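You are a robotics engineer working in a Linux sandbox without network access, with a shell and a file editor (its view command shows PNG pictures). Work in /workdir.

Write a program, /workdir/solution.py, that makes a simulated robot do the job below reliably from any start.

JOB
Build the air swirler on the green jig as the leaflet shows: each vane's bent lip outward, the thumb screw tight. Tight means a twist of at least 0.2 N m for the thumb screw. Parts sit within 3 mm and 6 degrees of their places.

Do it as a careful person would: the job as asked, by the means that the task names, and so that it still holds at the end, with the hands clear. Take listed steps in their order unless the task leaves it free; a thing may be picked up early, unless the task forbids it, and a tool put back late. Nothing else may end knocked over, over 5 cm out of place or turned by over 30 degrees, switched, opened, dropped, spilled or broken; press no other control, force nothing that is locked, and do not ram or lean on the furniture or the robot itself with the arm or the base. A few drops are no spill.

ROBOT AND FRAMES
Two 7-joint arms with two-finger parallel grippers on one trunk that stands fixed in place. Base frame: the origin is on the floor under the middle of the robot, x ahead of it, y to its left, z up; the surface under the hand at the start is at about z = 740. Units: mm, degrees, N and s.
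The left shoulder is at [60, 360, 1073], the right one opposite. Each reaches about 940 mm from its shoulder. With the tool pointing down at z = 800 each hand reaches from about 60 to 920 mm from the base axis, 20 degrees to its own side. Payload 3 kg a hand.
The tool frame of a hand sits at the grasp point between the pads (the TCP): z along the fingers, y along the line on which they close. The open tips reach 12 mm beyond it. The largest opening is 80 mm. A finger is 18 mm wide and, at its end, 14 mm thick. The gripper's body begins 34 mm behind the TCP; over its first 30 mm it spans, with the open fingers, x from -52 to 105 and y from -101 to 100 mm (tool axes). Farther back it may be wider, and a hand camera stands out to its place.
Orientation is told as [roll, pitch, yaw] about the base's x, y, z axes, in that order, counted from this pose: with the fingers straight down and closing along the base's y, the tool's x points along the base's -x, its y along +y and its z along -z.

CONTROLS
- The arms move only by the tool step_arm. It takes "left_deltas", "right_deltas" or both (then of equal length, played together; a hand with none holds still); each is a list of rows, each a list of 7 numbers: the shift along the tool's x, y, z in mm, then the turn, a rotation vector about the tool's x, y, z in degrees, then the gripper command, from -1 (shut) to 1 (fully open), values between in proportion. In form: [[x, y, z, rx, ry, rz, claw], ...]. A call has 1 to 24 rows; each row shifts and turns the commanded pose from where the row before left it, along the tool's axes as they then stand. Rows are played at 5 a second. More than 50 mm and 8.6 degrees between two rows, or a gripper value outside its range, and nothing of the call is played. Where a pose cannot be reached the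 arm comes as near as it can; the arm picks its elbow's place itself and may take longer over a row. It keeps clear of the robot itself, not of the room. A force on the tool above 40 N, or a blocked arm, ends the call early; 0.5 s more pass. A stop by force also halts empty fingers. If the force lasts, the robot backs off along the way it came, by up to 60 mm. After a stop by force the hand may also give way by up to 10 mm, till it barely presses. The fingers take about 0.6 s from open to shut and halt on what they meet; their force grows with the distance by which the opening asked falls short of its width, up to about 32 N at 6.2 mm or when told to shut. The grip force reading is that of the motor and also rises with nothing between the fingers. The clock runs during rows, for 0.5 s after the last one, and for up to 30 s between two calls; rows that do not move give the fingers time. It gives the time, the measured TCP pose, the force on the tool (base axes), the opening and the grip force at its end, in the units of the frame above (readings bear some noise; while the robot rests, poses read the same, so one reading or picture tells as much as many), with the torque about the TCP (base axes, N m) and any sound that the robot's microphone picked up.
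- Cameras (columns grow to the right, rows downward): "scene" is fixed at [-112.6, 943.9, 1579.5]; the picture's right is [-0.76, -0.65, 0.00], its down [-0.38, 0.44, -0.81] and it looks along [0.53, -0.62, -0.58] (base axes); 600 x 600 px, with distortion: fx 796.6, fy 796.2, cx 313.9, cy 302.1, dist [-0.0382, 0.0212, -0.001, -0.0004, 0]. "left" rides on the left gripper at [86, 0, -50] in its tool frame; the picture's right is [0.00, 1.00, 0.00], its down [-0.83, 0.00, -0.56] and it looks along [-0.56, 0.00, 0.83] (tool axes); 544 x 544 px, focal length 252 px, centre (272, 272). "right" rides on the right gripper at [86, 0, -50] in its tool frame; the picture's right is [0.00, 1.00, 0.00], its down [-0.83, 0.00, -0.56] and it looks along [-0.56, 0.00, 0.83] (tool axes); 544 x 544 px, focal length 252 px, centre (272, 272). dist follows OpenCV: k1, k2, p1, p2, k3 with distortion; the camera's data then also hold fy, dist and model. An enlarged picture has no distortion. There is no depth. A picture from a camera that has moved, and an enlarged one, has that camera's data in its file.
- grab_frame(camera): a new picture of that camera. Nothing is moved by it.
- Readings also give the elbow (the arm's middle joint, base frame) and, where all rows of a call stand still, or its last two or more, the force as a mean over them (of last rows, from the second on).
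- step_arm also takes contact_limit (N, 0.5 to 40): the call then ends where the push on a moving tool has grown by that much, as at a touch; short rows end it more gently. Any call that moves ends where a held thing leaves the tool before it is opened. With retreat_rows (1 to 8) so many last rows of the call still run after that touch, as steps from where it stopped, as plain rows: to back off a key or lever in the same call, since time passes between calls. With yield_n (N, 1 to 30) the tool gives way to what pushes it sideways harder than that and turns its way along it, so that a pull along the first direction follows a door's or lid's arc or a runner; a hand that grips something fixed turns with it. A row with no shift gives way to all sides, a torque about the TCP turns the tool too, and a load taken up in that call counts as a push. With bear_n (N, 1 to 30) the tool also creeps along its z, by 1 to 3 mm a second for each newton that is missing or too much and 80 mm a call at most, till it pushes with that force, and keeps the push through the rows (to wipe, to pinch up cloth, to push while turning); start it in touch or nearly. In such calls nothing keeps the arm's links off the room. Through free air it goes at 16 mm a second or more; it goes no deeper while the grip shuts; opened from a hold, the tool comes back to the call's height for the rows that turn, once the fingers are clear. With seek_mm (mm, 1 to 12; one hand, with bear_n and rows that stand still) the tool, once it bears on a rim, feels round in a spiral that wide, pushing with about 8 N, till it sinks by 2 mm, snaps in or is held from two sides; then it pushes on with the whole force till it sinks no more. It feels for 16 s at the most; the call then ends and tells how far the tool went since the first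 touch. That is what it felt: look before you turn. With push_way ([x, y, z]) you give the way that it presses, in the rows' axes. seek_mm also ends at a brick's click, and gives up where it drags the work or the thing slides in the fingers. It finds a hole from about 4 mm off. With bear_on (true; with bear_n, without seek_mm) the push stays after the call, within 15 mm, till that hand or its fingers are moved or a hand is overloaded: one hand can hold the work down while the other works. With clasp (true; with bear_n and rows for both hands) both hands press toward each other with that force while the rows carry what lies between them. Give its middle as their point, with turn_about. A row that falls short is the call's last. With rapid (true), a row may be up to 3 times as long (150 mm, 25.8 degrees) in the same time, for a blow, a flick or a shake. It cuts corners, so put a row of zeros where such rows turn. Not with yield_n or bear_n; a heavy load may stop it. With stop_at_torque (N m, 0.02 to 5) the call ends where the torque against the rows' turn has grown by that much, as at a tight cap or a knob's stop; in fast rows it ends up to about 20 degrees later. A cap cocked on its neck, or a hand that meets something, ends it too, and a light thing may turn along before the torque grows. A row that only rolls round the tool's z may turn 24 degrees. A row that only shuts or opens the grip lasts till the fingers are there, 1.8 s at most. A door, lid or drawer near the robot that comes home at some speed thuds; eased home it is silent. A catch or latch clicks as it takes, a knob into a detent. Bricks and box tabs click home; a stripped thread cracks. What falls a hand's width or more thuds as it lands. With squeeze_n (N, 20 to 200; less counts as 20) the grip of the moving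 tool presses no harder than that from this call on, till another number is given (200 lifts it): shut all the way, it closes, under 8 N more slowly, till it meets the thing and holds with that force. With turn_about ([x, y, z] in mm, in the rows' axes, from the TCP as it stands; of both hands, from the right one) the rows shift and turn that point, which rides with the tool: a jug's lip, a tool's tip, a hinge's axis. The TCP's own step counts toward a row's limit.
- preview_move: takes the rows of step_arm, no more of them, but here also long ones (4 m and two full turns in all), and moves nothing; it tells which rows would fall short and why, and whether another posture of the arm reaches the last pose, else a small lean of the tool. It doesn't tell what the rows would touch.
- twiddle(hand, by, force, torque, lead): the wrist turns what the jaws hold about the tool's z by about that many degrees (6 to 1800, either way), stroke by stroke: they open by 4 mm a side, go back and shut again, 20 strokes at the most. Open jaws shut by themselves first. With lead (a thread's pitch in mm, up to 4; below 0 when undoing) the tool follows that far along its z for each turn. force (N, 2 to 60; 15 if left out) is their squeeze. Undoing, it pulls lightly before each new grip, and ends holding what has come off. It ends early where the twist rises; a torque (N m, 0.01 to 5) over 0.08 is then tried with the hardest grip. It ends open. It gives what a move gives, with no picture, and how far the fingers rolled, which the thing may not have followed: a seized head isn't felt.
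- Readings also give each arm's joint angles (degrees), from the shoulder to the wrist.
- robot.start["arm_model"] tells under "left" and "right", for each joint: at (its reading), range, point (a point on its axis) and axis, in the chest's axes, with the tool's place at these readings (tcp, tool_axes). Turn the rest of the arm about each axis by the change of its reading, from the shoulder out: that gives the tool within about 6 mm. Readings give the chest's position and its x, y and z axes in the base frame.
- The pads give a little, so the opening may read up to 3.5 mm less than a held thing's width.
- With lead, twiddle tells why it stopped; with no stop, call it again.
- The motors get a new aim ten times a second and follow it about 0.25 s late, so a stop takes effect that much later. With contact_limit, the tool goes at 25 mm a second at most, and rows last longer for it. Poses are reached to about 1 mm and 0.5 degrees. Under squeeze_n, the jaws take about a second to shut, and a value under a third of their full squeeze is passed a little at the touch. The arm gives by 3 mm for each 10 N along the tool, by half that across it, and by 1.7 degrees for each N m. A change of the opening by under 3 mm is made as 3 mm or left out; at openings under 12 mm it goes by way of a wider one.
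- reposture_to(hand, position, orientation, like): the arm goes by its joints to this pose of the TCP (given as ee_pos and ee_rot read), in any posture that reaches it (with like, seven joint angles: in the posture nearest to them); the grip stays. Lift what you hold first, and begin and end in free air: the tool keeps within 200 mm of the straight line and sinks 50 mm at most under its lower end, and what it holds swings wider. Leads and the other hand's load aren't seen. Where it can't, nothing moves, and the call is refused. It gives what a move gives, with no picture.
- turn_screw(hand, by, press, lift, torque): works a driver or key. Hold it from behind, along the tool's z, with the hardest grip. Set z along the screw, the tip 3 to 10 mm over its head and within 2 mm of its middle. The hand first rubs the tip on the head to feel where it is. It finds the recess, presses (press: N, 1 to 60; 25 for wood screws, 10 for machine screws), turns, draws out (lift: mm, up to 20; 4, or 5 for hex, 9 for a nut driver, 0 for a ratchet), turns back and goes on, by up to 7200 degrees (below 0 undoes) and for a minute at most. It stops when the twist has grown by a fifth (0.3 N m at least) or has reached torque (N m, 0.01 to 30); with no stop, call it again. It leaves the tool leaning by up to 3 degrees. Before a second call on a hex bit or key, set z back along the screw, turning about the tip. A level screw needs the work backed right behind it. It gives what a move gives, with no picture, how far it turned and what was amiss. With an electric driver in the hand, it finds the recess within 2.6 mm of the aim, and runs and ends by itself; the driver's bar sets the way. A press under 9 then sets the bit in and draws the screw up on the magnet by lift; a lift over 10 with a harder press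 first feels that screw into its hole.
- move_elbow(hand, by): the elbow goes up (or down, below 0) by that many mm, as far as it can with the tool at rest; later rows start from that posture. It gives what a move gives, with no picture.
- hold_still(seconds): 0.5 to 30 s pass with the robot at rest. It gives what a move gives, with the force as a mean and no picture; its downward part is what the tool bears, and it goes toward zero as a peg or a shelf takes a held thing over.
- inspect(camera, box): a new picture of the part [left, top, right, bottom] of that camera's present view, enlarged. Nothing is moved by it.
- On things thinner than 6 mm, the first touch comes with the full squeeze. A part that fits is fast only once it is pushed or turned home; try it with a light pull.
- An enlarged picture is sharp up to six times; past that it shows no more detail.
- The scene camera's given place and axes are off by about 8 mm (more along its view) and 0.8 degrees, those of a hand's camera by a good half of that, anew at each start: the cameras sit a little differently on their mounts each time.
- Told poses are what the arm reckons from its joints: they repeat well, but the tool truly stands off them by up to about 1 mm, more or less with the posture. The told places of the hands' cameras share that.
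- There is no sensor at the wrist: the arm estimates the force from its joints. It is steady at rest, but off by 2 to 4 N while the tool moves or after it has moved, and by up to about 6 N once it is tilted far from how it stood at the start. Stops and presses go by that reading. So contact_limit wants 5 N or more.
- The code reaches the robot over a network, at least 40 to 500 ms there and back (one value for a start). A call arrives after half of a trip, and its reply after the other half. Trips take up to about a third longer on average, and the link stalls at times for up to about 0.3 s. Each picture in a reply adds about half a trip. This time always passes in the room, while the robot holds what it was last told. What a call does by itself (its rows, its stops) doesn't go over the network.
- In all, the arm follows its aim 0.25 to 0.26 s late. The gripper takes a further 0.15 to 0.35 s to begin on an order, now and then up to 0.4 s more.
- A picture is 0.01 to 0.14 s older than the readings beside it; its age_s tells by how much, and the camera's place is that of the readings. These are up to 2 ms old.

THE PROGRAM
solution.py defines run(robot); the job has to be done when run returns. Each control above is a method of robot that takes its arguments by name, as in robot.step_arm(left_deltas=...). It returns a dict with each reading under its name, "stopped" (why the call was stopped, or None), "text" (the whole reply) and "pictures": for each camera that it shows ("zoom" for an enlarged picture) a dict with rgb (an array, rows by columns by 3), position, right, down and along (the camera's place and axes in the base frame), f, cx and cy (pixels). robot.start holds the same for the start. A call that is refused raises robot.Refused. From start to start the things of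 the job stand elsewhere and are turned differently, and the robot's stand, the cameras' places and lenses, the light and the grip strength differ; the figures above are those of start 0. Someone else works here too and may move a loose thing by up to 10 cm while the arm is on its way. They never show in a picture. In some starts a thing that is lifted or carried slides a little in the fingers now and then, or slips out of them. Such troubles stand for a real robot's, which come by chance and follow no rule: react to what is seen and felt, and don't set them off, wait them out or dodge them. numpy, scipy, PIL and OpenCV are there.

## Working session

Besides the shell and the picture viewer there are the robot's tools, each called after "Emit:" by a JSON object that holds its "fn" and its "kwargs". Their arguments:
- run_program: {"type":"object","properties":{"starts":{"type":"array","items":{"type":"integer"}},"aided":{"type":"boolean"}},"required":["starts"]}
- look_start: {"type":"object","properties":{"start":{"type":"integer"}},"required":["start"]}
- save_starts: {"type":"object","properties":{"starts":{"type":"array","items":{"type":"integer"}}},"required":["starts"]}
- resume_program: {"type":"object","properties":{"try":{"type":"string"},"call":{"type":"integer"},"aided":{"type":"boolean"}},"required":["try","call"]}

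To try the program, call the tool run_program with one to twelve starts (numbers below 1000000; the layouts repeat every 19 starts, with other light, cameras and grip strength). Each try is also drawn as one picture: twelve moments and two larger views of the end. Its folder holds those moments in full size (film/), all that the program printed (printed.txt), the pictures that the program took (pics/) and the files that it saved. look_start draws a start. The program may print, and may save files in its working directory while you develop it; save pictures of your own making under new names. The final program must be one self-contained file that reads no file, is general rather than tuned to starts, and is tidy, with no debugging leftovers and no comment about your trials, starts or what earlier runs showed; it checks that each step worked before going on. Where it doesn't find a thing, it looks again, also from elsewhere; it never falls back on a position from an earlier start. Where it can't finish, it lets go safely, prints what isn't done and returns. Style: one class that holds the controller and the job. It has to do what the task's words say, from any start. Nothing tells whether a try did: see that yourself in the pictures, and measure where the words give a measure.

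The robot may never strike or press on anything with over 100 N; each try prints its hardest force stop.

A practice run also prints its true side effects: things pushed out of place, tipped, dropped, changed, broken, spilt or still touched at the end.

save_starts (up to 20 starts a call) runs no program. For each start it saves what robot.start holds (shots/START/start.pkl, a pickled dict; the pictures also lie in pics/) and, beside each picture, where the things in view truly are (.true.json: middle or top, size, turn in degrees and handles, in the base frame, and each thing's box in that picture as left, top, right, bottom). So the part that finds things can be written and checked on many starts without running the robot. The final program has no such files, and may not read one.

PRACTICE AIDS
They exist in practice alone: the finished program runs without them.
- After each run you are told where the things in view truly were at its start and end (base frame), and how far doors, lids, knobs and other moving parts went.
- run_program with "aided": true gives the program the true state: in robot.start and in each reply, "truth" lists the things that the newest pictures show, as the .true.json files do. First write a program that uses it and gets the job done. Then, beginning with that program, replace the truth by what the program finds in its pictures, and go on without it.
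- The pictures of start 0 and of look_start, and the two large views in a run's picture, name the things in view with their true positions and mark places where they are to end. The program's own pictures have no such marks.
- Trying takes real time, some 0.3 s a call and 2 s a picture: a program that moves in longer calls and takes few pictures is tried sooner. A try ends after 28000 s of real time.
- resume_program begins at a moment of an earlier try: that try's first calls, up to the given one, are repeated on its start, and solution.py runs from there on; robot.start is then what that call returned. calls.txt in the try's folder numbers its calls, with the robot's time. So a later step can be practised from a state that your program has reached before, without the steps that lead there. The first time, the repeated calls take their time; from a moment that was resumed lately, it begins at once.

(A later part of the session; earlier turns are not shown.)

```bash
cd /workdir; cat src/40_handling.py src/50_job.py dev/harness.py
```

```text
    # ---------------------------------------------------------------- getting about

    def hand_points(self, hand):
        """Points on the hand and on what it holds, in the tool frame."""
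        return np.vstack([gripper(round(self.opening(hand))).points]
                         + [placed(self.place[name][1], self.models[name].points) for name in self.on(hand)])

    def route(self, hand, goal):
        """Way points to a goal: up, over everything in the way, and down."""
        start, points, things = self.aim[hand], self.hand_points(hand), self.things(*self.on(hand))
        lowest = max(start[2, 3], goal[2, 3])
        for heights in [(start[2, 3], goal[2, 3])] + [(z, z) for z in np.arange(lowest, max(lowest, HIGH) + 50, 20)]:
            ends = []
            for end, z in zip((start, goal), heights):
                end = shift(z=z - end[2, 3]) @ end
                inward = unit((self.arm[hand].points[0] - end[:3, 3]) * [1, 1, 0])
                ends.append(shift(*inward * np.clip(3 - self.posture(hand, end)[1], 0, 40)) @ end)
            poses = ends[:1] + self.path(hand, *ends, 14, 7)
            if (all(self.clear(placed(pose, points), things, 9) for pose in poses)
                    and all(self.posture(hand, pose)[1] > 0.5 for pose in poses[1::3])):
                return [*ends, goal]
        raise RuntimeError(f"no free way for the {hand} hand")

    def travel(self, hand, goal):
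        """Takes a hand to a pose through free air, with the other hand out of its way."""
        other = HANDS[hand == "left"]
        if goal is not PARKED[hand] and norm((self.aim[other] - PARKED[other])[:3, 3]) > 30:
            self.travel(other, PARKED[other])
        for _ in range(3):
            arrived = self.move(hand, *self.route(hand, goal))
            self.check_load(hand)
            if arrived or norm((self.tool(hand) - goal)[:3, 3]) < 3 and norm(rotation_vector(inv(goal) @ self.tool(hand))) < 2:
                return
        raise RuntimeError(f"the {hand} hand did not get where it should")

    def check_load(self, hand):
        for name in self.on(hand):
            if self.opening(hand) < self.grip.width * 0.5:
                self.put(name, None, self.pose(name))
                raise RuntimeError(f"the {name} slipped out of the fingers")

    # ---------------------------------------------------------------- planning

    def workable(self, hand, pose, grip, things, rise):
        """Whether the open hand can come to a pose and leave it, and lift its load that high from there."""
        if not all(self.reaches(hand, end) for end in (pose, shift(z=rise) @ pose, pose @ STANDOFF)):
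            return False
        points = gripper(grip.opening).points
        return all(self.clear(placed(pose @ shift(z=-back), points), things, 1.2) for back in (0, 8, 16, 28, 45, 75))

    def plan(self, name, holds, seats):
        """The easiest (hand, grip, seat) by which a thing can be taken from where it is to one of the seats."""
        pose, options = self.pose(name), []
        for hand, grip in itertools.product(HANDS, holds):
            cost = 0.5 * grip.tilt + self.strain(hand, pose @ grip.pose)
            if cost < math.inf:
                options += [(cost + self.strain(hand, seat @ grip.pose), hand, grip, seat) for seat in seats]
        here, there, can_take = self.things(), self.things(name), {}
        for cost, hand, grip, seat in sorted(options, key=lambda option: option[0]):
            if cost < math.inf:
                if (hand, id(grip)) not in can_take:
                    can_take[hand, id(grip)] = self.workable(hand, pose @ grip.pose, grip, here, 30)
                if can_take[hand, id(grip)] and self.workable(hand, seat @ grip.pose, grip, there, 35):
                    return hand, grip, seat
        return None

    # ---------------------------------------------------------------- taking and seating

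    def ease(self, hand, goal, stride, limit):
        """Moves straight to a goal and stops at a touch."""
        return self.move(hand, goal, stride=stride, contact_limit=limit)

    def offset(self, hand, goal, point):
        """How far a point of the tool frame is from where it would be with the tool at the goal."""
        return placed(self.tool(hand), point) - placed(goal, point)

    def line_up(self, hand, stages, point, tolerance):
        """Goes through the stages, making up for the joints' friction; gives that correction, or None at a touch."""
        trim = np.zeros(3)
        for count, stage in enumerate(stages + stages[-1:] * 3, 1):
            if not self.ease(hand, shift(*trim) @ stage, 5 if count > 1 else 20, 12):
                return None
            miss = self.offset(hand, stage, point)
            if count >= len(stages) and norm(miss[:2]) < tolerance:
                break
            trim = np.clip(trim - np.where(np.abs(miss) > 0.2, 0.8 * miss, 0), [-3, -3, -1], [3, 3, 1])
        return shift(*trim)

    def look_before_taking(self, hand, name):
        """Where the thing is seen from the hand's present pose, or None."""
        if name not in VANES:
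            return self.sighting(self.close_up(hand, name), name)
        base, slot = self.place[name]
        view = self.close_up(hand, base, name)
        seen = self.sighting(view, base)
        if seen is None:
            return None
        pose, quality = self.fit(view, name, seen @ slot, [0.5, 0.5, 0.3, 0.7, 0.5, 0.7])
        return pose if quality > 0.45 else None

    def take(self, hand, name, grip):
        """Grips a thing and lifts it; False if it wasn't where it had been, so that the plan must be made anew."""
        expected = self.pose(name)
        self.travel_open(hand, expected @ grip.pose @ STANDOFF, grip.opening)
        seen = self.look_before_taking(hand, name)
        if seen is None:
            self.find_again(self.place[name][0] if name in VANES else name)
            return False
        goal = seen @ grip.pose
        if not self.workable(hand, goal, grip, self.things(), 30):
            return False
        trim = self.line_up(hand, [goal @ shift(z=-back) for back in (34, 26)], [0, 0, 0], 0.6)
        if trim is None or not self.ease(hand, trim @ goal, 5, 10):
            self.move(hand, goal @ STANDOFF, stride=20)
            return False
        self.set_opening(hand, 0, rest=2)
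        if not grip.width - 4.5 < self.opening(hand) < grip.width + 1.5 or self.opening(hand) < 1.5:
            self.let_go(hand, grip.opening)
            return False
        self.grip = grip
        self.put(name, hand, self.centred(hand, seen, grip))
        self.move(hand, shift(z=12) @ self.aim[hand], stride=4, rest=0)
        self.check_load(hand)
        return True

    def centred(self, hand, seen, grip):
        """A thing's pose once the pads have drawn it to their middle."""
        tool = self.tool(hand)
        along = (inv(tool) @ seen @ grip.pose)[:3, 3]
        return tool @ shift(along[0], 0, along[2]) @ inv(grip.pose)

    def travel_open(self, hand, goal, opening):
        if abs(self.opening(hand) - opening) > 1.5:
            self.set_opening(hand, opening, rest=0)
        self.travel(hand, goal)

    def let_go(self, hand, opening):
        for name in self.on(hand):
            self.put(name, None, self.pose(name))
        self.set_opening(hand, opening, rest=2)
        self.move(hand, self.aim[hand] @ shift(z=-20), stride=7, rest=0)
        self.move(hand, self.aim[hand] @ shift(z=20) @ STANDOFF, stride=28)

    def see_load(self, view, name):
        """Measures how the thing sits in the fingers."""
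        spread = [2, 0.4, 2, 1, 3, 1] if name in VANES else [2, 2, 2, 2, 2, 2]
        if name == "flame cone":
            spread[5] = 0.01
        if name == "thumb screw":
            spread[3] = 0.01
        start = self.pose(name)
        pose, quality = self.fit(view, name, start, spread)
        if quality < 0.8:
            other, better = self.fit(view, name, start, spread, 9, 20, 1.5, view.tool @ turn(x=90))
            if better > quality + 0.05:
                pose, quality = other, better
        if quality > 0.5:
            self.put(name, view.hand, pose)
        return quality > 0.5

    def seat(self, hand, name, base, relative, entry):
        """Lowers the held thing into its seat on a base, guided by pictures and by touch, and lets it go."""
        foot = [37.6 if name == "thumb screw" and base else 0, 0, 0]
        for attempt in range(6):
            hover = shift(z=entry + 14) @ self.pose(base) @ relative @ inv(self.place[name][1])
            if attempt == 0:
                self.travel(hand, hover)
            else:
                self.move(hand, hover, stride=10)
                self.check_load(hand)
            view = self.close_up(hand, name, *[base] * (base is not None), margin=3)
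            self.see_load(view, name)
            seen = self.sighting(view, base, 3, 1.5) if base else None
            goal = (self.pose(base) if seen is None else seen) @ relative @ inv(self.place[name][1])
            if norm((shift(z=entry + 14) @ goal - hover)[:3, 3]) > 4 and attempt < 3:
                continue
            if self.lower(hand, goal, entry, placed(self.place[name][1], foot)):
                self.place[name] = base, relative
                self.let_go(hand, self.grip.opening)
                return
            self.move(hand, shift(z=entry + 6 - self.offset(hand, goal, [0, 0, 0])[2]) @ self.aim[hand], stride=5, rest=0)
        raise RuntimeError(f"the {name} would not go into its seat")

    def lower(self, hand, goal, entry, foot):
        """Goes down to the goal, keeping a point of the tool frame on its line; True if it got there."""
        trim = self.line_up(hand, [shift(z=entry + height) @ goal for height in (7, 4.5, 2.2)], foot, 0.45)
        if trim is not None:
            self.ease(hand, trim @ shift(z=-1.2) @ goal, 1.5, 12)
        self.check_load(hand)
        if 2.8 < self.offset(hand, goal, foot)[2] < entry + 4:
            self.press(hand, 9, seek_mm=4)
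            self.check_load(hand)
        return self.offset(hand, goal, foot)[2] < 2.8

    def press(self, hand, force, **options):
        """Bears straight down with a force."""
        self.play(hand, [self.aim[hand]] * 4, bear_n=force, push_way=(-self.aim[hand][2, :3]).tolist(), **options)
        self.aim[hand] = self.tool(hand)

    def seated(self, hand, name):
        """Checks in a picture that a thing sits where it was put."""
        base, relative = self.place[name]
        view = self.close_up(hand, name, base)
        seen = self.sighting(view, base, 2, 1)
        expected = (self.pose(base) if seen is None else seen) @ relative
        spread = [1.5, 1.5, 1.5, 1.5, 1.5, 1.5]
        if name == "flame cone":
            spread[5] = 0.01
        if name == "thumb screw":
            spread[3] = 0.01
        pose, quality = self.fit(view, name, expected, spread)
        error = inv(expected) @ pose
        return quality > 0.45 and norm(error[:3, 3]) < 2.2 and norm(rotation_vector(error)) < 4

    # ---------------------------------------------------------------- the job

    def install(self, name):
        base, seats, entry = SEATS[name]
        for _ in range(6):
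            if name in self.on(base):
                return
            plan = self.plan(name, GRIPS[name], [self.pose(base) @ seat for seat in seats])
            if plan is None and name == "thumb screw":
                self.lay_screw_anew()
                continue
            if plan is None:
                raise RuntimeError(f"no hand can bring the {name} to its seat")
            hand, grip, seat = plan
            relative = inv(self.pose(base)) @ seat
            if self.take(hand, name, grip):
                self.seat(hand, name, base, relative, entry)
                self.seated(hand, name)
        raise RuntimeError(f"the {name} could not be taken")

    def lay_screw_anew(self):
        """Lays the screw on a free spot, pointing a way that lets a leaning hand take it and stand it up."""
        name = "thumb screw"
        base, seats, _ = SEATS[name]
        here, others = self.pose(name), self.things(name)
        stands = [(hand, grip) for hand in HANDS for grip in GRIPS[name]
                  if any(self.workable(hand, self.pose(base) @ seat @ grip.pose, grip, others, 35) for seat in seats)]
        free = ndimage.binary_erosion(self.ever["bare"], iterations=25)
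        spots = sorted(CELLS[::20, ::20][free[::20, ::20]], key=lambda spot: norm(spot - [560, here[1, 3] / 2, TABLE]))
        for spot, yaw in itertools.product(spots, (0, 30, -30, 60, -60, 90, -90)):
            lying = shift(*spot[:2], TABLE + 13.7) @ turn(z=yaw)
            if (self.clear(placed(shift(z=14) @ lying, ring(60, -13, 24)), others, 12)
                    and any(self.strain(hand, lying @ grip.pose) < 10
                            and self.workable(hand, lying @ grip.pose, grip, others, 30) for hand, grip in stands)):
                plan = self.plan(name, GRIPS["lying screw"], [lying])
                if plan:
                    hand, grip, _ = plan
                    if self.take(hand, name, grip):
                        self.seat(hand, name, None, lying, 0)
                    return
        raise RuntimeError("no hand can take the thumb screw")

    def next_vane_move(self):
        """The first move of the shortest relay that fills the hardest free slot: vane, hand, grip, base, slot."""
        slots = ([("comb", slot @ turn(z=spin)) for slot in COMB_SLOTS for spin in (0, 180)]
                 + [("back plate", slot) for slot in PLATE_SLOTS])
        spots = np.array([(self.pose(base) @ slot)[:3, 3] for base, slot in slots])
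        same = norm(spots[:, None] - spots, axis=-1) < 1
        holder = {i: name for i, (base, slot) in enumerate(slots) for name in self.on(base)
                  if np.allclose(self.place[name][1], slot)}
        taken = same[list(holder)].any(0)
        sources = [i for i in holder if slots[i][0] == "comb"]
        targets = [i for i, (base, _) in enumerate(slots) if base != "comb" and not taken[i]]
        costs = np.array([[[0.25 * grip.tilt + self.strain(hand, self.pose(base) @ slot @ grip.pose)
                            for grip in GRIPS["vane"]] for hand in HANDS] for base, slot in slots])
        checked = set()
        while True:
            hops = costs[:, None] + costs[None] + 60
            hop = np.where(taken & ~same, math.inf, hops.min(axis=(2, 3)))
            hop[12:] = math.inf
            total, before = shortest_path(np.where(np.isfinite(hop), hop, 0), return_predecessors=True)
            relays = []
            for target in targets:
                source, chain = min(sources, key=lambda i: total[i, target]), [target]
                if total[source, target] == math.inf:
                    raise RuntimeError("no hand can bring a vane to its slot")
                while chain[0] != source:
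                    chain.insert(0, before[source, chain[0]])
                relays.append((total[source, target], [(i, *np.unravel_index(hops[a, b].argmin(), costs.shape[1:]))
                                                       for a, b in zip(chain, chain[1:]) for i in (a, b)]))
            fresh = {use for _, uses in relays for use in uses} - checked
            if not fresh:
                (source, h, g), (target, _, _), *_ = max(relays)[1]
                return holder[source], HANDS[h], GRIPS["vane"][g], *slots[target]
            for i, h, g in fresh:
                sway = self.sway(HANDS[h], *slots[i], GRIPS["vane"][g])
                if sway is not SWAYS[0]:
                    costs[i, h, g] += math.inf if sway is None else 150
            checked |= fresh

    def sway(self, hand, base, slot, grip):
        """How a vane must lean within a slot's play for the hand to reach it there; None if that doesn't help."""
        for sway in SWAYS if base == "back plate" else SWAYS[:1]:
            if self.workable(hand, self.pose(base) @ slot @ sway @ grip.pose, grip, self.things(), 30):
                return sway
        return None

    def install_vanes(self):
        for _ in range(30):
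            if not self.on("comb"):
                return
            name, hand, grip, base, slot = self.next_vane_move()
            sway = self.sway(hand, base, slot, grip)
            if self.take(hand, name, grip):
                self.seat(hand, name, base, slot @ sway, TAB)
                self.place[name] = base, slot
                self.seated(hand, name)
        raise RuntimeError("the vanes could not all be set")

    def tighten(self):
        """Turns the screw down from above till it resists with well over the twist that counts as tight."""
        name = "thumb screw"
        head = shift(*self.pose(name)[:3, 3])
        options = sorted(itertools.product(HANDS, GRIPS["standing screw"]),
                         key=lambda option: self.strain(option[0], head @ option[1].pose))
        hand, grip = next((option for option in options
                           if self.workable(option[0], head @ option[1].pose, option[1], self.things(), 0)), (None, None))
        if hand is None:
            raise RuntimeError("no hand can turn the thumb screw")
        self.travel_open(hand, head @ grip.pose @ STANDOFF, grip.opening)
        for _ in range(4):
            view = self.close_up(hand, name, "flame cone")
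            cone = self.sighting(view, "flame cone", 2, 0)
            pose, quality = self.fit(view, name, self.pose(name), [4, 2, 2, 0.01, 3, 3], 9, 0, 1.5, view.tool @ turn(x=90))
            self.put(name, "flame cone", pose)
            goal = shift(*pose[:3, 3]) @ grip.pose
            trim = self.line_up(hand, [goal @ shift(z=-back) for back in (24, 16)], [0, 0, 0], 0.5)
            self.ease(hand, trim @ goal, 5, 10)
            reply = self.call("twiddle", hand=hand, by=1400, force=15, torque=0.35, lead=1.25)
            self.aim[hand] = self.tool(hand)
            log(goal[:3, 3], self.tool(hand)[:3, 3])
            self.set_opening(hand, grip.opening, rest=0)
            self.move(hand, shift(z=25) @ self.aim[hand], stride=9, rest=0)
            self.move(hand, goal @ STANDOFF)
            if reply["stopped"]:
                break
        view = self.close_up(hand, name, "flame cone")
        self.fit(view, name, self.pose(name), [4, 2, 2, 0.01, 3, 3], 9, 0, 1.5, view.tool @ turn(x=90))

    def prepare(self):
        for hand in HANDS:
            self.move(hand, shift(z=max(0.0, HIGH - self.aim[hand][2, 3])) @ self.aim[hand], rest=0)
            self.travel(hand, PARKED[hand])
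        for hand in HANDS:
            self.calibrate(hand)
        self.survey()

    def build(self):
        if not self.place:
            self.prepare()
        self.install("back plate")
        self.install_vanes()
        for name in ("shroud plate", "flame cone", "thumb screw"):
            self.install(name)
        self.tighten()
        for hand in HANDS:
            self.travel(hand, PARKED[hand])


import pickle, time, traceback
np.set_printoptions(suppress=True, linewidth=200)
LOG = open('log.txt', 'w'); N = [0]; CALLS = [0]; JOB = [None]; TAG = ['']
def X6(P): return ' '.join('%.1f' % a for a in np.r_[P[:3, 3], rotation_vector(P)])
def log(*a): print('%5.0f c%d' % (JOB[0].reading.get('time_s', 0), CALLS[0]), *a, file=LOG, flush=True)
def brief(a):
    if isinstance(a, np.ndarray) and a.shape == (4, 4): return '<%.0f %.0f %.0f h%.0f l%.0f>' % (*a[:3, 3], heading(a), lean(a))
    if isinstance(a, np.ndarray): return str(a.round(1)) if a.size < 8 else '[..]'
    if isinstance(a, SimpleNamespace): return 'grip' + brief(a.pose) if hasattr(a, 'tilt') else 'view'
    if isinstance(a, (tuple, list)): return '(' + ' '.join(map(brief, a)) + ')' if len(a) < 7 else '[%d]' % len(a)
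    return str(a)
def dump(j):
    d = {k: v for k, v in vars(j).items() if k not in ('robot', 'reading', 'models')}
    d['bins'] = {k: m for k, m in j.models.items() if k.startswith('bin')}; d['ever'] = {k: np.packbits(v) for k, v in j.ever.items()}
    d['lens'] = {h: {**j.lens[h], 'rgb': np.zeros((544, 1))} for h in HANDS}; d['N'] = N[0]
    d['start'] = {k: v for k, v in j.robot.start.items() if k not in ('pictures', 'truth')}
    pickle.dump(d, open('s%d.pkl' % CALLS[0], 'wb'))
def restore(robot, path):
    d = pickle.load(open(path, 'rb')); robot.start['pictures'] = d['lens']
    for k, v in d.pop('start').items(): robot.start.setdefault(k, v)
    j = SwirlerJob(robot); j.models.update(d.pop('bins')); N[0] = d.pop('N'); CALLS[0] = int(path.split('/s')[-1][:-4])
    d['ever'] = {k: np.unpackbits(v)[:CELLS[..., 0].size].reshape(CELLS.shape[:2]).astype(bool) for k, v in d['ever'].items()}
    vars(j).update(d); return j
def wrap(name):
    f = getattr(SwirlerJob, name)
    def g(self, *a, **k):
        if name in ('plan', 'next_vane_move', 'tighten', 'recover'): dump(self)
        log('>', name, *map(brief, a)); t = time.process_time()
        try: r = f(self, *a, **k)
        except Exception as e: log('!', name, repr(e)); raise
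        log('<', name, brief(r), 'cpu %.1f' % (time.process_time() - t)); return r
    setattr(SwirlerJob, name, g)
for _n in 'calibrate survey find_again take seat lower seated plan next_vane_move lay_screw_anew tighten recover'.split():
    if hasattr(SwirlerJob, _n): wrap(_n)
_call = SwirlerJob.call
def call(self, control, **k):
    r = _call(self, control, **k); CALLS[0] += 1
    if r.get('stopped') or 'out of reach' in r['text'] or 'bear_n' in k or control not in ('step_arm', 'inspect', 'grab_frame'):
        log('  call', control, str(r.get('stopped'))[:90], '|', ' '.join(l for l in r['text'].split('\n') if not l.startswith(('left_', 'right_', 'chest', 'time_s', 'left joints allow', 'right joints allow', 'stopped')))[:300])
    if 'contact_limit' in k and len(next(v for n, v in k.items() if 'deltas' in n)) > 6:
        h = 'left' if 'left_deltas' in k else 'right'; log('  eased', brief(self.tool(h)[:3, 3]), 'F', self.force(h), 'open', self.opening(h))
    return r
SwirlerJob.call = call
_offset = SwirlerJob.offset
def offset(self, *a):
    r = _offset(self, *a); log('  offset', r.round(2)); return r
SwirlerJob.offset = offset
_view = SwirlerJob.as_view
def as_view(self, *a):
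    v = _view(self, *a); N[0] += 1; v.n = N[0]; v.drawn = v.rgb.copy()
    d = {k: x for k, x in vars(v).items() if k not in ('cache', 'drawn')}
    pickle.dump((d, dict(place=self.place, models={k: m for k, m in self.models.items() if k.startswith('bin')}, read={k: x for k, x in self.reading.items() if k != 'pictures'})), open('v%03d.pkl' % v.n, 'wb'))
    cv2.imwrite('v%03d.jpg' % v.n, v.drawn[..., ::-1]); return v
SwirlerJob.as_view = as_view
_fit = SwirlerJob.fit
def fit(self, view, name, start, *a, **k):
    pose, q = _fit(self, view, name, start, *a, **k)
    log('  fit v%d' % view.n, name, 'q%.2f' % q, 'd', X6(inv(start) @ pose), brief(pose))
    E = seen_edges(view, self.models[name], pose, self.things(name) + [(gripper(round(view.opening)), view.tool)])
    for p in project(view, E[:, :3]): cv2.circle(view.drawn, tuple(np.round(p * 16).astype(int).tolist()), 12, (0, 255, 0) if q > .6 else (255, 0, 255), -1, cv2.LINE_AA, 4)
    cv2.putText(view.drawn, str(view.n), (2, 540), 0, .6, (255, 255, 0), 2); cv2.imwrite('v%03d.jpg' % view.n, view.drawn[..., ::-1])
    return pose, q
SwirlerJob.fit = fit
_mount = find_mount
def find_mount(views):
    m, q = _mount(views); log('  mount q%.2f' % q, X6(inv(MOUNT) @ m)); return m, q
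def run(robot):
    job = JOB[0] = restore(robot, RESUME) if RESUME else SwirlerJob(robot)
    try:
        job.build(); log('END'); print('END', job.reading['time_s'])
    except Exception as e:
        log(traceback.format_exc()); print('FAILED', repr(e))
```

```bash
cd /workdir; cat dev/sim.py dev/build.sh dev/mk.sh dev/c2.py; ls dev runs
```

```text
"""offline import of the whole program, and loading of dumped states"""
import sys, pickle, glob, re, json, time
_src=''.join(open(f).read() for f in sorted(glob.glob('/workdir/src/[0-8]*.py')))
open('/tmp/prog.py','w').write(_src); exec(compile(_src,'/tmp/prog.py','exec'))
np.set_printoptions(suppress=True,linewidth=200)
def X6(P): return np.r_[P[:3,3],rotation_vector(P)].round(1)
def P6(x): return shift(*x[:3])@turn(*x[3:6])
class Fake:
    Refused=RuntimeError
def state(path):
    d=pickle.load(open('/workdir/runs/'+path+'.pkl','rb')); r=Fake(); r.start=d.pop('start'); r.start['pictures']=d['lens']
    j=SwirlerJob(r); j.models.update(d.pop('bins')); d.pop('N')
    d['ever']={k:np.unpackbits(v)[:CELLS[...,0].size].reshape(CELLS.shape[:2]).astype(bool) for k,v in d['ever'].items()}
    vars(j).update(d); return j
def load(path):
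    d,r=pickle.load(open('/workdir/runs/'+path+'.pkl','rb')); v=SimpleNamespace(**d); v.read=r; v.cache={}; return v
def draw(im,v,E,col=(0,255,0),k=1):
    for p in project(v,E[:,:3]): cv2.circle(im,tuple(np.round(((p+.5)*k-.5)*16).astype(int).tolist()),12,col,-1,cv2.LINE_AA,4)
    return im
def tile(ims,cols,out='/workdir/pics/a.png',size=None):
    if size: ims=[cv2.resize(i,(size,int(size*i.shape[0]/i.shape[1])),interpolation=cv2.INTER_AREA if size<i.shape[1] else cv2.INTER_CUBIC) for i in ims]
    h=max(i.shape[0] for i in ims); w=max(i.shape[1] for i in ims)
    o=np.zeros((h*((len(ims)+cols-1)//cols),w*cols,3),'u1')
    for k,i in enumerate(ims): o[h*(k//cols):h*(k//cols)+i.shape[0],w*(k%cols):w*(k%cols)+i.shape[1]]=i if i.ndim==3 else i[...,None]
    cv2.imwrite(out,o[...,::-1])
cd /workdir; cat src/[0-8]*.py dev/harness.py > solution.py; if [ -n "$1" ]; then echo "RESUME = '/workdir/runs/$1.pkl'" >> solution.py; else echo "RESUME = None" >> solution.py; fi; python3 -c "compile(open('solution.py').read(),'s','exec')"
# usage: mk.sh EXPFILE RUN/sNN : build with an experiment's run()
cd /workdir; sh dev/build.sh $2; cat dev/$1 >> solution.py; python3 -c "compile(open('solution.py').read(),'s','exec')"
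from sim import *
for st in sys.argv[1:]:
    j=state(st); print(st, X6(j.pose('jig')), X6(j.pose('comb')))
    t=time.time()
    try:
        while j.on('comb'):
            name,hand,grip,base,slot=j.next_vane_move(); print('  ',name,hand,grip.tilt,base,X6(slot)); j.place[name]=base,slot
        for name in ("shroud plate", "flame cone", "thumb screw"):
            base,seats,entry=SEATS[name]; p=j.plan(name,GRIPS[name],[j.pose(base)@s for s in seats]); print('  ',name,X6(j.pose(name)),p and (p[0],p[1].tilt))
            j.put(name,base,p[2] if p else j.pose(base)@seats[0])
    except RuntimeError as e: print('  ',e)
    print(time.time()-t)
dev:
ba.py
ba3.pkl
base.py
build.sh
c1.py
c2.py
c3.py
c4.py
c5.py
c6.py
c7.py
c8.py
collect.py
core.py
e1.py
e2.py
e3.py
e4.py
exp.py
g1.py
g2.py
g3.py
g4.py
g5.py
g6.py
g7.py
harness.py
jigs.py
mk.sh
sim.py
t1.py
t2.py
t3.py
tile.py
util.py

runs:
002_start0
003_start0
004_start0
005_start0
006_start0
006_start1
006_start13
007_start0
007_start1
007_start11
007_start5
007_start8
008_start1
009_start1
010_start1
011_start1
012_start1
013_start0
013_start1
013_start11
013_start13
013_start4
013_start5
014_start19
014_start20
014_start23
014_start24
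014_start26
014_start28
015_start19
```

```bash
cd /workdir; sh dev/build.sh; du -sh runs; df -h /workdir | tail -1
```

```text
1.4G	runs
/dev/vda        252G  2.8G   79G   4% /
```

Emit:
{"fn": "run_program", "kwargs": {"starts": [38,39,40,41,42,44,45,47,48,50,52,56]}}

```text
start 38: the program ran to its end; ended at 652 s after 299 calls; force stops 0; side effects: none; picture: runs/016_start38/film.png
truly, at the start (base frame, mm): back plate middle [502.0, 135.0, 773.0], turned 143.0 degrees; swirl vane middle [482.0, -109.0, 769.0], turned 25.0 degrees; swirl vane middle [497.0, -141.0, 769.0], turned 25.0 degrees; swirl vane middle [513.0, -174.0, 769.0], turned 25.0 degrees; swirl vane middle [528.0, -206.0, 769.0], turned 25.0 degrees; swirl vane middle [543.0, -239.0, 769.0], turned 25.0 degrees; swirl vane middle [559.0, -271.0, 769.0], turned 25.0 degrees; shroud plate middle [577.0, 441.0, 747.0], turned 116.0 degrees; flame cone middle [773.0, -108.0, 750.0], turned -2.0 degrees; thumb screw middle [793.0, 106.0, 754.0], turned -111.0 degrees; vane comb middle [518.0, -194.0, 745.0], turned -65.0 degrees; screw block middle [720.0, -250.0, 754.0], turned -90.0 degrees
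truly, at the end (base frame, mm): back plate middle [650.0, 20.0, 785.0], turned 151.0 degrees; swirl vane middle [627.0, -14.0, 781.0], turned -79.0 degrees; swirl vane middle [674.0, 54.0, 781.0], turned 101.0 degrees; swirl vane middle [633.0, 57.0, 781.0], turned 161.0 degrees; swirl vane middle [609.0, 24.0, 781.0], turned -138.0 degrees; swirl vane middle [691.0, 17.0, 781.0], turned 41.0 degrees; swirl vane middle [668.0, -17.0, 781.0], turned -19.0 degrees; shroud plate middle [650.0, 21.0, 806.0], turned 90.0 degrees; flame cone middle [650.0, 20.0, 824.0], turned -59.0 degrees; thumb screw middle [650.0, 20.0, 826.0], turned 94.0 degrees; vane comb middle [518.0, -194.0, 745.0], turned -65.0 degrees
END 651.7

start 39: the program ran to its end; ended at 659 s after 309 calls; force stops 0; side effects: none; picture: runs/016_start39/film.png
truly, at the start (base frame, mm): back plate middle [687.0, 299.0, 773.0], turned -76.0 degrees; swirl vane middle [548.0, -4.0, 769.0], turned -36.0 degrees; swirl vane middle [527.0, -33.0, 769.0], turned -36.0 degrees; swirl vane middle [506.0, -62.0, 769.0], turned -36.0 degrees; swirl vane middle [485.0, -91.0, 769.0], turned -36.0 degrees; swirl vane middle [464.0, -121.0, 769.0], turned -36.0 degrees; swirl vane middle [443.0, -150.0, 769.0], turned -36.0 degrees; shroud plate middle [702.0, 492.0, 747.0], turned -121.0 degrees; flame cone middle [761.0, -223.0, 750.0], turned 27.0 degrees; thumb screw middle [676.0, -84.0, 754.0], turned -96.0 degrees; vane comb middle [491.0, -77.0, 745.0], turned -126.0 degrees; screw block middle [720.0, -150.0, 754.0], turned -90.0 degrees
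truly, at the end (base frame, mm): back plate middle [650.0, 120.0, 785.0], turned -90.0 degrees; swirl vane middle [691.0, 116.0, 781.0], turned 42.0 degrees; swirl vane middle [609.0, 123.0, 781.0], turned -139.0 degrees; swirl vane middle [668.0, 82.0, 781.0], turned -19.0 degrees; swirl vane middle [626.0, 86.0, 781.0], turned -79.0 degrees; swirl vane middle [674.0, 153.0, 781.0], turned 101.0 degrees; swirl vane middle [632.0, 157.0, 781.0], turned 161.0 degrees; shroud plate middle [650.0, 119.0, 806.0], turned -152.0 degrees; flame cone middle [650.0, 119.0, 824.0], turned -76.0 degrees; thumb screw middle [650.0, 120.0, 826.0], turned 78.0 degrees
END 659.5

start 40: the program ran to its end; ended at 160 s after 120 calls; force stops 0; side effects: sw vane3 is still touched; picture: runs/016_start40/film.png
truly, at the start (base frame, mm): back plate middle [477.0, 223.0, 773.0], turned -94.0 degrees; swirl vane middle [622.0, -71.0, 769.0], turned 0.0 degrees; swirl vane middle [622.0, -107.0, 769.0], turned 0.0 degrees; swirl vane middle [622.0, -143.0, 769.0], turned 0.0 degrees; swirl vane middle [622.0, -179.0, 769.0], turned 0.0 degrees; swirl vane middle [622.0, -215.0, 769.0], turned 0.0 degrees; swirl vane middle [622.0, -251.0, 769.0], turned 0.0 degrees; shroud plate middle [671.0, 460.0, 747.0], turned 146.0 degrees; flame cone middle [537.0, 25.0, 750.0], turned 60.0 degrees; thumb screw middle [785.0, -270.0, 754.0], turned -139.0 degrees; vane comb middle [618.0, -163.0, 745.0], turned -90.0 degrees; screw block middle [770.0, -200.0, 754.0], turned -90.0 degrees; swirler leaflet middle [945.0, 125.0, 873.0], turned -79.0 degrees
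truly, at the end (base frame, mm): back plate middle [701.0, 70.0, 785.0], turned -90.0 degrees; swirl vane middle [622.0, -71.0, 769.0], turned 0.0 degrees; swirl vane middle [622.0, -107.0, 769.0], turned 0.0 degrees; swirl vane middle [741.0, 66.0, 789.0], turned 40.0 degrees; swirl vane middle [622.0, -179.0, 769.0], turned 0.0 degrees; swirl vane middle [622.0, -215.0, 769.0], turned 0.0 degrees; swirl vane middle [622.0, -251.0, 769.0], turned 0.0 degrees; shroud plate middle [671.0, 460.0, 747.0], turned 146.0 degrees; flame cone middle [537.0, 25.0, 750.0], turned 60.0 degrees; thumb screw middle [785.0, -270.0, 754.0], turned -139.0 degrees; swirler leaflet middle [945.0, 125.0, 873.0], turned -79.0 degrees; vane comb middle [618.0, -163.0, 745.0], turned -90.0 degrees; screw block middle [770.0, -200.0, 754.0], turned -90.0 degrees
FAILED RuntimeError('the vane 3 would not go into its seat')

start 41: the program ran to its end; ended at 641 s after 308 calls; force stops 0; side effects: none; picture: runs/016_start41/film.png
truly, at the start (base frame, mm): back plate middle [744.0, 212.0, 773.0], turned -78.0 degrees; swirl vane middle [653.0, -132.0, 769.0], turned 16.0 degrees; swirl vane middle [663.0, -167.0, 769.0], turned 16.0 degrees; swirl vane middle [673.0, -201.0, 769.0], turned 16.0 degrees; swirl vane middle [683.0, -236.0, 769.0], turned 16.0 degrees; swirl vane middle [693.0, -271.0, 769.0], turned 16.0 degrees; swirl vane middle [703.0, -305.0, 769.0], turned 16.0 degrees; shroud plate middle [781.0, 438.0, 747.0], turned 48.0 degrees; flame cone middle [610.0, 64.0, 750.0], turned 116.0 degrees; thumb screw middle [676.0, -56.0, 754.0], turned 92.0 degrees; vane comb middle [675.0, -223.0, 745.0], turned -74.0 degrees; screw block middle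 [820.0, -250.0, 754.0], turned -90.0 degrees
truly, at the end (base frame, mm): back plate middle [750.0, 20.0, 785.0], turned -90.0 degrees; swirl vane middle [775.0, 53.0, 781.0], turned 100.0 degrees; swirl vane middle [710.0, 24.0, 781.0], turned -140.0 degrees; swirl vane middle [727.0, -14.0, 781.0], turned -79.0 degrees; swirl vane middle [768.0, -18.0, 781.0], turned -19.0 degrees; swirl vane middle [734.0, 58.0, 781.0], turned 160.0 degrees; swirl vane middle [793.0, 16.0, 781.0], turned 40.0 degrees; shroud plate middle [751.0, 20.0, 806.0], turned 29.0 degrees; flame cone middle [750.0, 20.0, 824.0], turned 83.0 degrees; thumb screw middle [750.0, 20.0, 826.0], turned 92.0 degrees
END 641.3

start 42: the program ran to its end; ended at 96 s after 54 calls; force stops 0; side effects: none; picture: runs/016_start42/film.png
truly, at the start (base frame, mm): back plate middle [594.0, 153.0, 773.0], turned 92.0 degrees; swirl vane middle [725.0, -65.0, 769.0], turned -8.0 degrees; swirl vane middle [720.0, -100.0, 769.0], turned -8.0 degrees; swirl vane middle [715.0, -136.0, 769.0], turned -8.0 degrees; swirl vane middle [710.0, -172.0, 769.0], turned -8.0 degrees; swirl vane middle [705.0, -207.0, 769.0], turned -8.0 degrees; swirl vane middle [699.0, -243.0, 769.0], turned -8.0 degrees; shroud plate middle [829.0, 415.0, 747.0], turned -124.0 degrees; flame cone middle [833.0, 243.0, 750.0], turned -128.0 degrees; thumb screw middle [910.0, -128.0, 754.0], turned -30.0 degrees; vane comb middle [708.0, -156.0, 745.0], turned -98.0 degrees; screw block middle [870.0, -200.0, 754.0], turned -90.0 degrees
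truly, at the end (base frame, mm): back plate middle [624.0, 143.0, 773.0], turned 93.0 degrees; swirl vane middle [725.0, -65.0, 769.0], turned -8.0 degrees; swirl vane middle [720.0, -100.0, 769.0], turned -8.0 degrees; swirl vane middle [715.0, -136.0, 769.0], turned -8.0 degrees; swirl vane middle [710.0, -172.0, 769.0], turned -8.0 degrees; swirl vane middle [705.0, -207.0, 769.0], turned -8.0 degrees; swirl vane middle [699.0, -243.0, 769.0], turned -8.0 degrees; shroud plate middle [829.0, 415.0, 747.0], turned -124.0 degrees; flame cone middle [833.0, 243.0, 750.0], turned -128.0 degrees; thumb screw middle [910.0, -128.0, 754.0], turned -30.0 degrees; vane comb middle [708.0, -156.0, 745.0], turned -98.0 degrees; screw block middle [870.0, -200.0, 754.0], turned -90.0 degrees; swirler leaflet middle [1101.0, 92.0, 873.0], turned -90.0 degrees
FAILED RuntimeError('the back plate slipped out of the fingers')

start 44: the program ran to its end; ended at 186 s after 121 calls; force stops 0; side effects: none; picture: runs/016_start44/film.png
truly, at the start (base frame, mm): back plate middle [534.0, 48.0, 773.0], turned -143.0 degrees; swirl vane middle [685.0, -115.0, 769.0], turned -27.0 degrees; swirl vane middle [669.0, -147.0, 769.0], turned -27.0 degrees; swirl vane middle [653.0, -179.0, 769.0], turned -27.0 degrees; swirl vane middle [637.0, -211.0, 769.0], turned -27.0 degrees; swirl vane middle [621.0, -243.0, 769.0], turned -27.0 degrees; swirl vane middle [604.0, -275.0, 769.0], turned -27.0 degrees; shroud plate middle [671.0, 411.0, 747.0], turned -9.0 degrees; flame cone middle [872.0, -24.0, 750.0], turned -9.0 degrees; thumb screw middle [860.0, -127.0, 754.0], turned -177.0 degrees; vane comb middle [640.0, -196.0, 745.0], turned -117.0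 degrees
truly, at the end (base frame, mm): back plate middle [750.0, 70.0, 785.0], turned -150.0 degrees; swirl vane middle [791.0, 67.0, 781.0], turned 41.0 degrees; swirl vane middle [774.0, 103.0, 781.0], turned 100.0 degrees; swirl vane middle [725.0, 98.0, 765.0], turned -170.0 degrees; swirl vane middle [637.0, -211.0, 769.0], turned -27.0 degrees; swirl vane middle [621.0, -243.0, 769.0], turned -27.0 degrees; swirl vane middle [604.0, -275.0, 769.0], turned -27.0 degrees; shroud plate middle [671.0, 411.0, 747.0], turned -9.0 degrees; flame cone middle [872.0, -24.0, 750.0], turned -9.0 degrees; thumb screw middle [860.0, -127.0, 754.0], turned -177.0 degrees; screw block middle [820.0, -200.0, 754.0], turned -90.0 degrees; vane comb middle [640.0, -196.0, 745.0], turned -117.0 degrees; swirler leaflet middle [1043.0, -49.0, 873.0], turned -90.0 degrees
FAILED RuntimeError('the vane 3 slipped out of the fingers')

start 45: the program ran to its end; ended at 741 s after 270 calls; force stops 0; side effects: none; picture: runs/016_start45/film.png
truly, at the start (base frame, mm): back plate middle [536.0, 78.0, 773.0], turned 106.0 degrees; swirl vane middle [636.0, -176.0, 769.0], turned 19.0 degrees; swirl vane middle [648.0, -210.0, 769.0], turned 19.0 degrees; swirl vane middle [660.0, -244.0, 769.0], turned 19.0 degrees; swirl vane middle [672.0, -278.0, 769.0], turned 19.0 degrees; swirl vane middle [684.0, -312.0, 769.0], turned 19.0 degrees; swirl vane middle [696.0, -346.0, 769.0], turned 19.0 degrees; shroud plate middle [734.0, 400.0, 747.0], turned -131.0 degrees; flame cone middle [836.0, 64.0, 750.0], turned 25.0 degrees; thumb screw middle [538.0, -268.0, 754.0], turned 106.0 degrees; vane comb middle [663.0, -265.0, 745.0], turned -71.0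 degrees; screw block middle [770.0, -250.0, 754.0], turned -90.0 degrees; swirler leaflet middle [1009.0, 126.0, 873.0], turned -91.0 degrees
truly, at the end (base frame, mm): back plate middle [700.0, 20.0, 785.0], turned 90.0 degrees; swirl vane middle [659.0, 24.0, 781.0], turned -138.0 degrees; swirl vane middle [677.0, -14.0, 781.0], turned -80.0 degrees; swirl vane middle [741.0, 17.0, 781.0], turned 42.0 degrees; swirl vane middle [682.0, 58.0, 781.0], turned 161.0 degrees; swirl vane middle [718.0, -17.0, 781.0], turned -19.0 degrees; swirl vane middle [724.0, 54.0, 781.0], turned 101.0 degrees; shroud plate middle [700.0, 20.0, 806.0], turned -150.0 degrees; flame cone middle [700.0, 21.0, 824.0], turned 44.0 degrees; thumb screw middle [700.0, 20.0, 826.0], turned 143.0 degrees; vane comb middle [663.0, -265.0, 745.0], turned -71.0 degrees
END 740.7

start 47: the program ran to its end; ended at 178 s after 123 calls; force stops 0; side effects: none; picture: runs/016_start47/film.png
truly, at the start (base frame, mm): back plate middle [565.0, 100.0, 773.0], turned -61.0 degrees; swirl vane middle [737.0, -101.0, 769.0], turned 3.0 degrees; swirl vane middle [738.0, -137.0, 769.0], turned 3.0 degrees; swirl vane middle [740.0, -173.0, 769.0], turned 3.0 degrees; swirl vane middle [742.0, -209.0, 769.0], turned 3.0 degrees; swirl vane middle [743.0, -245.0, 769.0], turned 3.0 degrees; swirl vane middle [745.0, -281.0, 769.0], turned 3.0 degrees; shroud plate middle [738.0, 308.0, 747.0], turned 99.0 degrees; flame cone middle [586.0, -310.0, 750.0], turned 74.0 degrees; thumb screw middle [660.0, -370.0, 754.0], turned -25.0 degrees
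truly, at the end (base frame, mm): back plate middle [750.0, 20.0, 785.0], turned -90.0 degrees; swirl vane middle [774.0, 54.0, 781.0], turned 101.0 degrees; swirl vane middle [738.0, -137.0, 769.0], turned 3.0 degrees; swirl vane middle [740.0, -173.0, 769.0], turned 3.0 degrees; swirl vane middle [741.0, -204.0, 769.0], turned 3.0 degrees; swirl vane middle [777.0, -226.0, 747.0], turned 1.0 degrees; swirl vane middle [733.0, 58.0, 781.0], turned 160.0 degrees; shroud plate middle [738.0, 308.0, 747.0], turned 99.0 degrees; flame cone middle [586.0, -310.0, 750.0], turned 74.0 degrees; thumb screw middle [660.0, -370.0, 754.0], turned -25.0 degrees; vane comb middle [737.0, -194.0, 745.0], turned -87.0 degrees; screw block middle [820.0, -250.0, 754.0], turned -90.0 degrees; swirler leaflet middle [1001.0, 34.0, 873.0], turned -98.0 degrees; parts bin middle [1040.0, -450.0, 800.0], turned -94.0 degrees
FAILED RuntimeError('the vane 5 slipped out of the fingers')

start 48: the program ran to its end; ended at 658 s after 302 calls; force stops 0; side effects: none; picture: runs/016_start48/film.png
truly, at the start (base frame, mm): back plate middle [538.0, 142.0, 773.0], turned 86.0 degrees; swirl vane middle [626.0, -111.0, 769.0], turned 7.0 degrees; swirl vane middle [630.0, -147.0, 769.0], turned 7.0 degrees; swirl vane middle [634.0, -182.0, 769.0], turned 7.0 degrees; swirl vane middle [638.0, -218.0, 769.0], turned 7.0 degrees; swirl vane middle [643.0, -254.0, 769.0], turned 7.0 degrees; swirl vane middle [647.0, -290.0, 769.0], turned 7.0 degrees; shroud plate middle [633.0, 385.0, 747.0], turned 23.0 degrees; flame cone middle [571.0, -6.0, 750.0], turned -75.0 degrees; thumb screw middle [696.0, -403.0, 754.0], turned 147.0 degrees; vane comb middle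 [633.0, -203.0, 745.0], turned -83.0 degrees; screw block middle [770.0, -250.0, 754.0], turned -90.0 degrees
truly, at the end (base frame, mm): back plate middle [700.0, 20.0, 785.0], turned 90.0 degrees; swirl vane middle [659.0, 24.0, 781.0], turned -141.0 degrees; swirl vane middle [676.0, -14.0, 781.0], turned -81.0 degrees; swirl vane middle [741.0, 15.0, 781.0], turned 39.0 degrees; swirl vane middle [725.0, 53.0, 781.0], turned 99.0 degrees; swirl vane middle [684.0, 58.0, 781.0], turned 159.0 degrees; swirl vane middle [716.0, -18.0, 781.0], turned -20.0 degrees; shroud plate middle [700.0, 19.0, 806.0], turned -33.0 degrees; flame cone middle [700.0, 20.0, 824.0], turned 176.0 degrees; thumb screw middle [700.0, 20.0, 826.0], turned 100.0 degrees
END 657.5

start 50: the program ran to its end; ended at 733 s after 294 calls; force stops 0; side effects: none; picture: runs/016_start50/film.png
truly, at the start (base frame, mm): back plate middle [508.0, 184.0, 773.0], turned -173.0 degrees; swirl vane middle [514.0, -172.0, 769.0], turned -13.0 degrees; swirl vane middle [506.0, -207.0, 769.0], turned -13.0 degrees; swirl vane middle [498.0, -243.0, 769.0], turned -13.0 degrees; swirl vane middle [490.0, -278.0, 769.0], turned -13.0 degrees; swirl vane middle [482.0, -313.0, 769.0], turned -13.0 degrees; swirl vane middle [474.0, -348.0, 769.0], turned -13.0 degrees; shroud plate middle [626.0, 394.0, 747.0], turned 100.0 degrees; flame cone middle [698.0, -392.0, 750.0], turned 149.0 degrees; thumb screw middle [769.0, -186.0, 754.0], turned 64.0 degrees; vane comb middle [490.0, -262.0, 745.0], turned -103.0 degrees; screw block middle [720.0, -300.0, 754.0], turned -90.0 degrees
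truly, at the end (base frame, mm): back plate middle [650.0, -30.0, 785.0], turned 150.0 degrees; swirl vane middle [668.0, -67.0, 781.0], turned -20.0 degrees; swirl vane middle [609.0, -27.0, 781.0], turned -140.0 degrees; swirl vane middle [627.0, -64.0, 781.0], turned -80.0 degrees; swirl vane middle [691.0, -34.0, 781.0], turned 41.0 degrees; swirl vane middle [632.0, 7.0, 781.0], turned 161.0 degrees; shroud plate middle [651.0, -30.0, 806.0], turned 89.0 degrees; flame cone middle [650.0, -31.0, 824.0], turned 37.0 degrees; thumb screw middle [650.0, -30.0, 826.0], turned 98.0 degrees; vane comb middle [490.0, -262.0, 745.0], turned -103.0 degrees
END 732.5

start 52: the program ran to its end; ended at 217 s after 129 calls; force stops 0; side effects: none; picture: runs/016_start52/film.png
truly, at the start (base frame, mm): back plate middle [536.0, 267.0, 773.0], turned -158.0 degrees; swirl vane middle [484.0, -88.0, 769.0], turned 1.0 degrees; swirl vane middle [485.0, -124.0, 769.0], turned 1.0 degrees; swirl vane middle [485.0, -160.0, 769.0], turned 1.0 degrees; swirl vane middle [485.0, -196.0, 769.0], turned 1.0 degrees; swirl vane middle [486.0, -232.0, 769.0], turned 1.0 degrees; swirl vane middle [486.0, -268.0, 769.0], turned 1.0 degrees; shroud plate middle [649.0, 476.0, 747.0], turned 152.0 degrees; flame cone middle [744.0, -202.0, 750.0], turned 158.0 degrees; thumb screw middle [593.0, -354.0, 754.0], turned -3.0 degrees; vane comb middle [482.0, -181.0, 745.0], turned -89.0 degrees; swirler leaflet middle [909.0, 151.0, 873.0], turned -91.0 degrees; screw block middle [670.0, -200.0, 754.0], turned -90.0 degrees
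truly, at the end (base frame, mm): back plate middle [600.0, 70.0, 785.0], turned -150.0 degrees; swirl vane middle [559.0, 74.0, 781.0], turned -140.0 degrees; swirl vane middle [618.0, 32.0, 781.0], turned -20.0 degrees; swirl vane middle [576.0, 37.0, 781.0], turned -80.0 degrees; swirl vane middle [485.0, -196.0, 769.0], turned 1.0 degrees; swirl vane middle [486.0, -232.0, 769.0], turned 1.0 degrees; swirl vane middle [513.0, -52.0, 742.0], turned 82.0 degrees; shroud plate middle [649.0, 476.0, 747.0], turned 152.0 degrees; flame cone middle [744.0, -202.0, 750.0], turned 158.0 degrees; vane comb middle [482.0, -181.0, 745.0], turned -89.0 degrees; screw block middle [670.0, -200.0, 754.0], turned -90.0 degrees; swirler leaflet middle [909.0, 151.0, 873.0], turned -91.0 degrees
FAILED RuntimeError('the vane 6 slipped out of the fingers')

start 56: the program ran to its end; ended at 357 s after 235 calls; force stops 0; side effects: sw vane4 is still touched; picture: runs/016_start56/film.png
truly, at the start (base frame, mm): back plate middle [502.0, 157.0, 773.0], turned 45.0 degrees; swirl vane middle [580.0, 1.0, 769.0], turned -30.0 degrees; swirl vane middle [562.0, -30.0, 769.0], turned -30.0 degrees; swirl vane middle [544.0, -61.0, 769.0], turned -30.0 degrees; swirl vane middle [526.0, -92.0, 769.0], turned -30.0 degrees; swirl vane middle [507.0, -124.0, 769.0], turned -30.0 degrees; swirl vane middle [489.0, -155.0, 769.0], turned -30.0 degrees; shroud plate middle [655.0, 420.0, 747.0], turned -147.0 degrees; flame cone middle [832.0, 79.0, 750.0], turned -71.0 degrees; thumb screw middle [794.0, -39.0, 754.0], turned -171.0 degrees; vane comb middle [530.0, -78.0, 745.0], turned -120.0 degrees; screw block middle [770.0, -150.0, 754.0], turned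 -90.0 degrees
truly, at the end (base frame, mm): back plate middle [701.0, 120.0, 785.0], turned 30.0 degrees; swirl vane middle [742.0, 116.0, 781.0], turned 40.0 degrees; swirl vane middle [671.0, 100.0, 765.0], turned -135.0 degrees; swirl vane middle [718.0, 82.0, 781.0], turned -20.0 degrees; swirl vane middle [676.0, 86.0, 795.0], turned -80.0 degrees; swirl vane middle [725.0, 153.0, 781.0], turned 101.0 degrees; swirl vane middle [684.0, 157.0, 781.0], turned 160.0 degrees; shroud plate middle [655.0, 420.0, 747.0], turned -147.0 degrees; flame cone middle [832.0, 79.0, 750.0], turned -71.0 degrees; thumb screw middle [794.0, -39.0, 754.0], turned -171.0 degrees; vane comb middle [530.0, -77.0, 745.0], turned -120.0 degrees; screw block middle [770.0, -150.0, 754.0], turned -90.0 degrees; swirler leaflet middle [1014.0, 48.0, 873.0], turned -93.0 degrees
FAILED RuntimeError('the vane 4 would not go into its seat')
```

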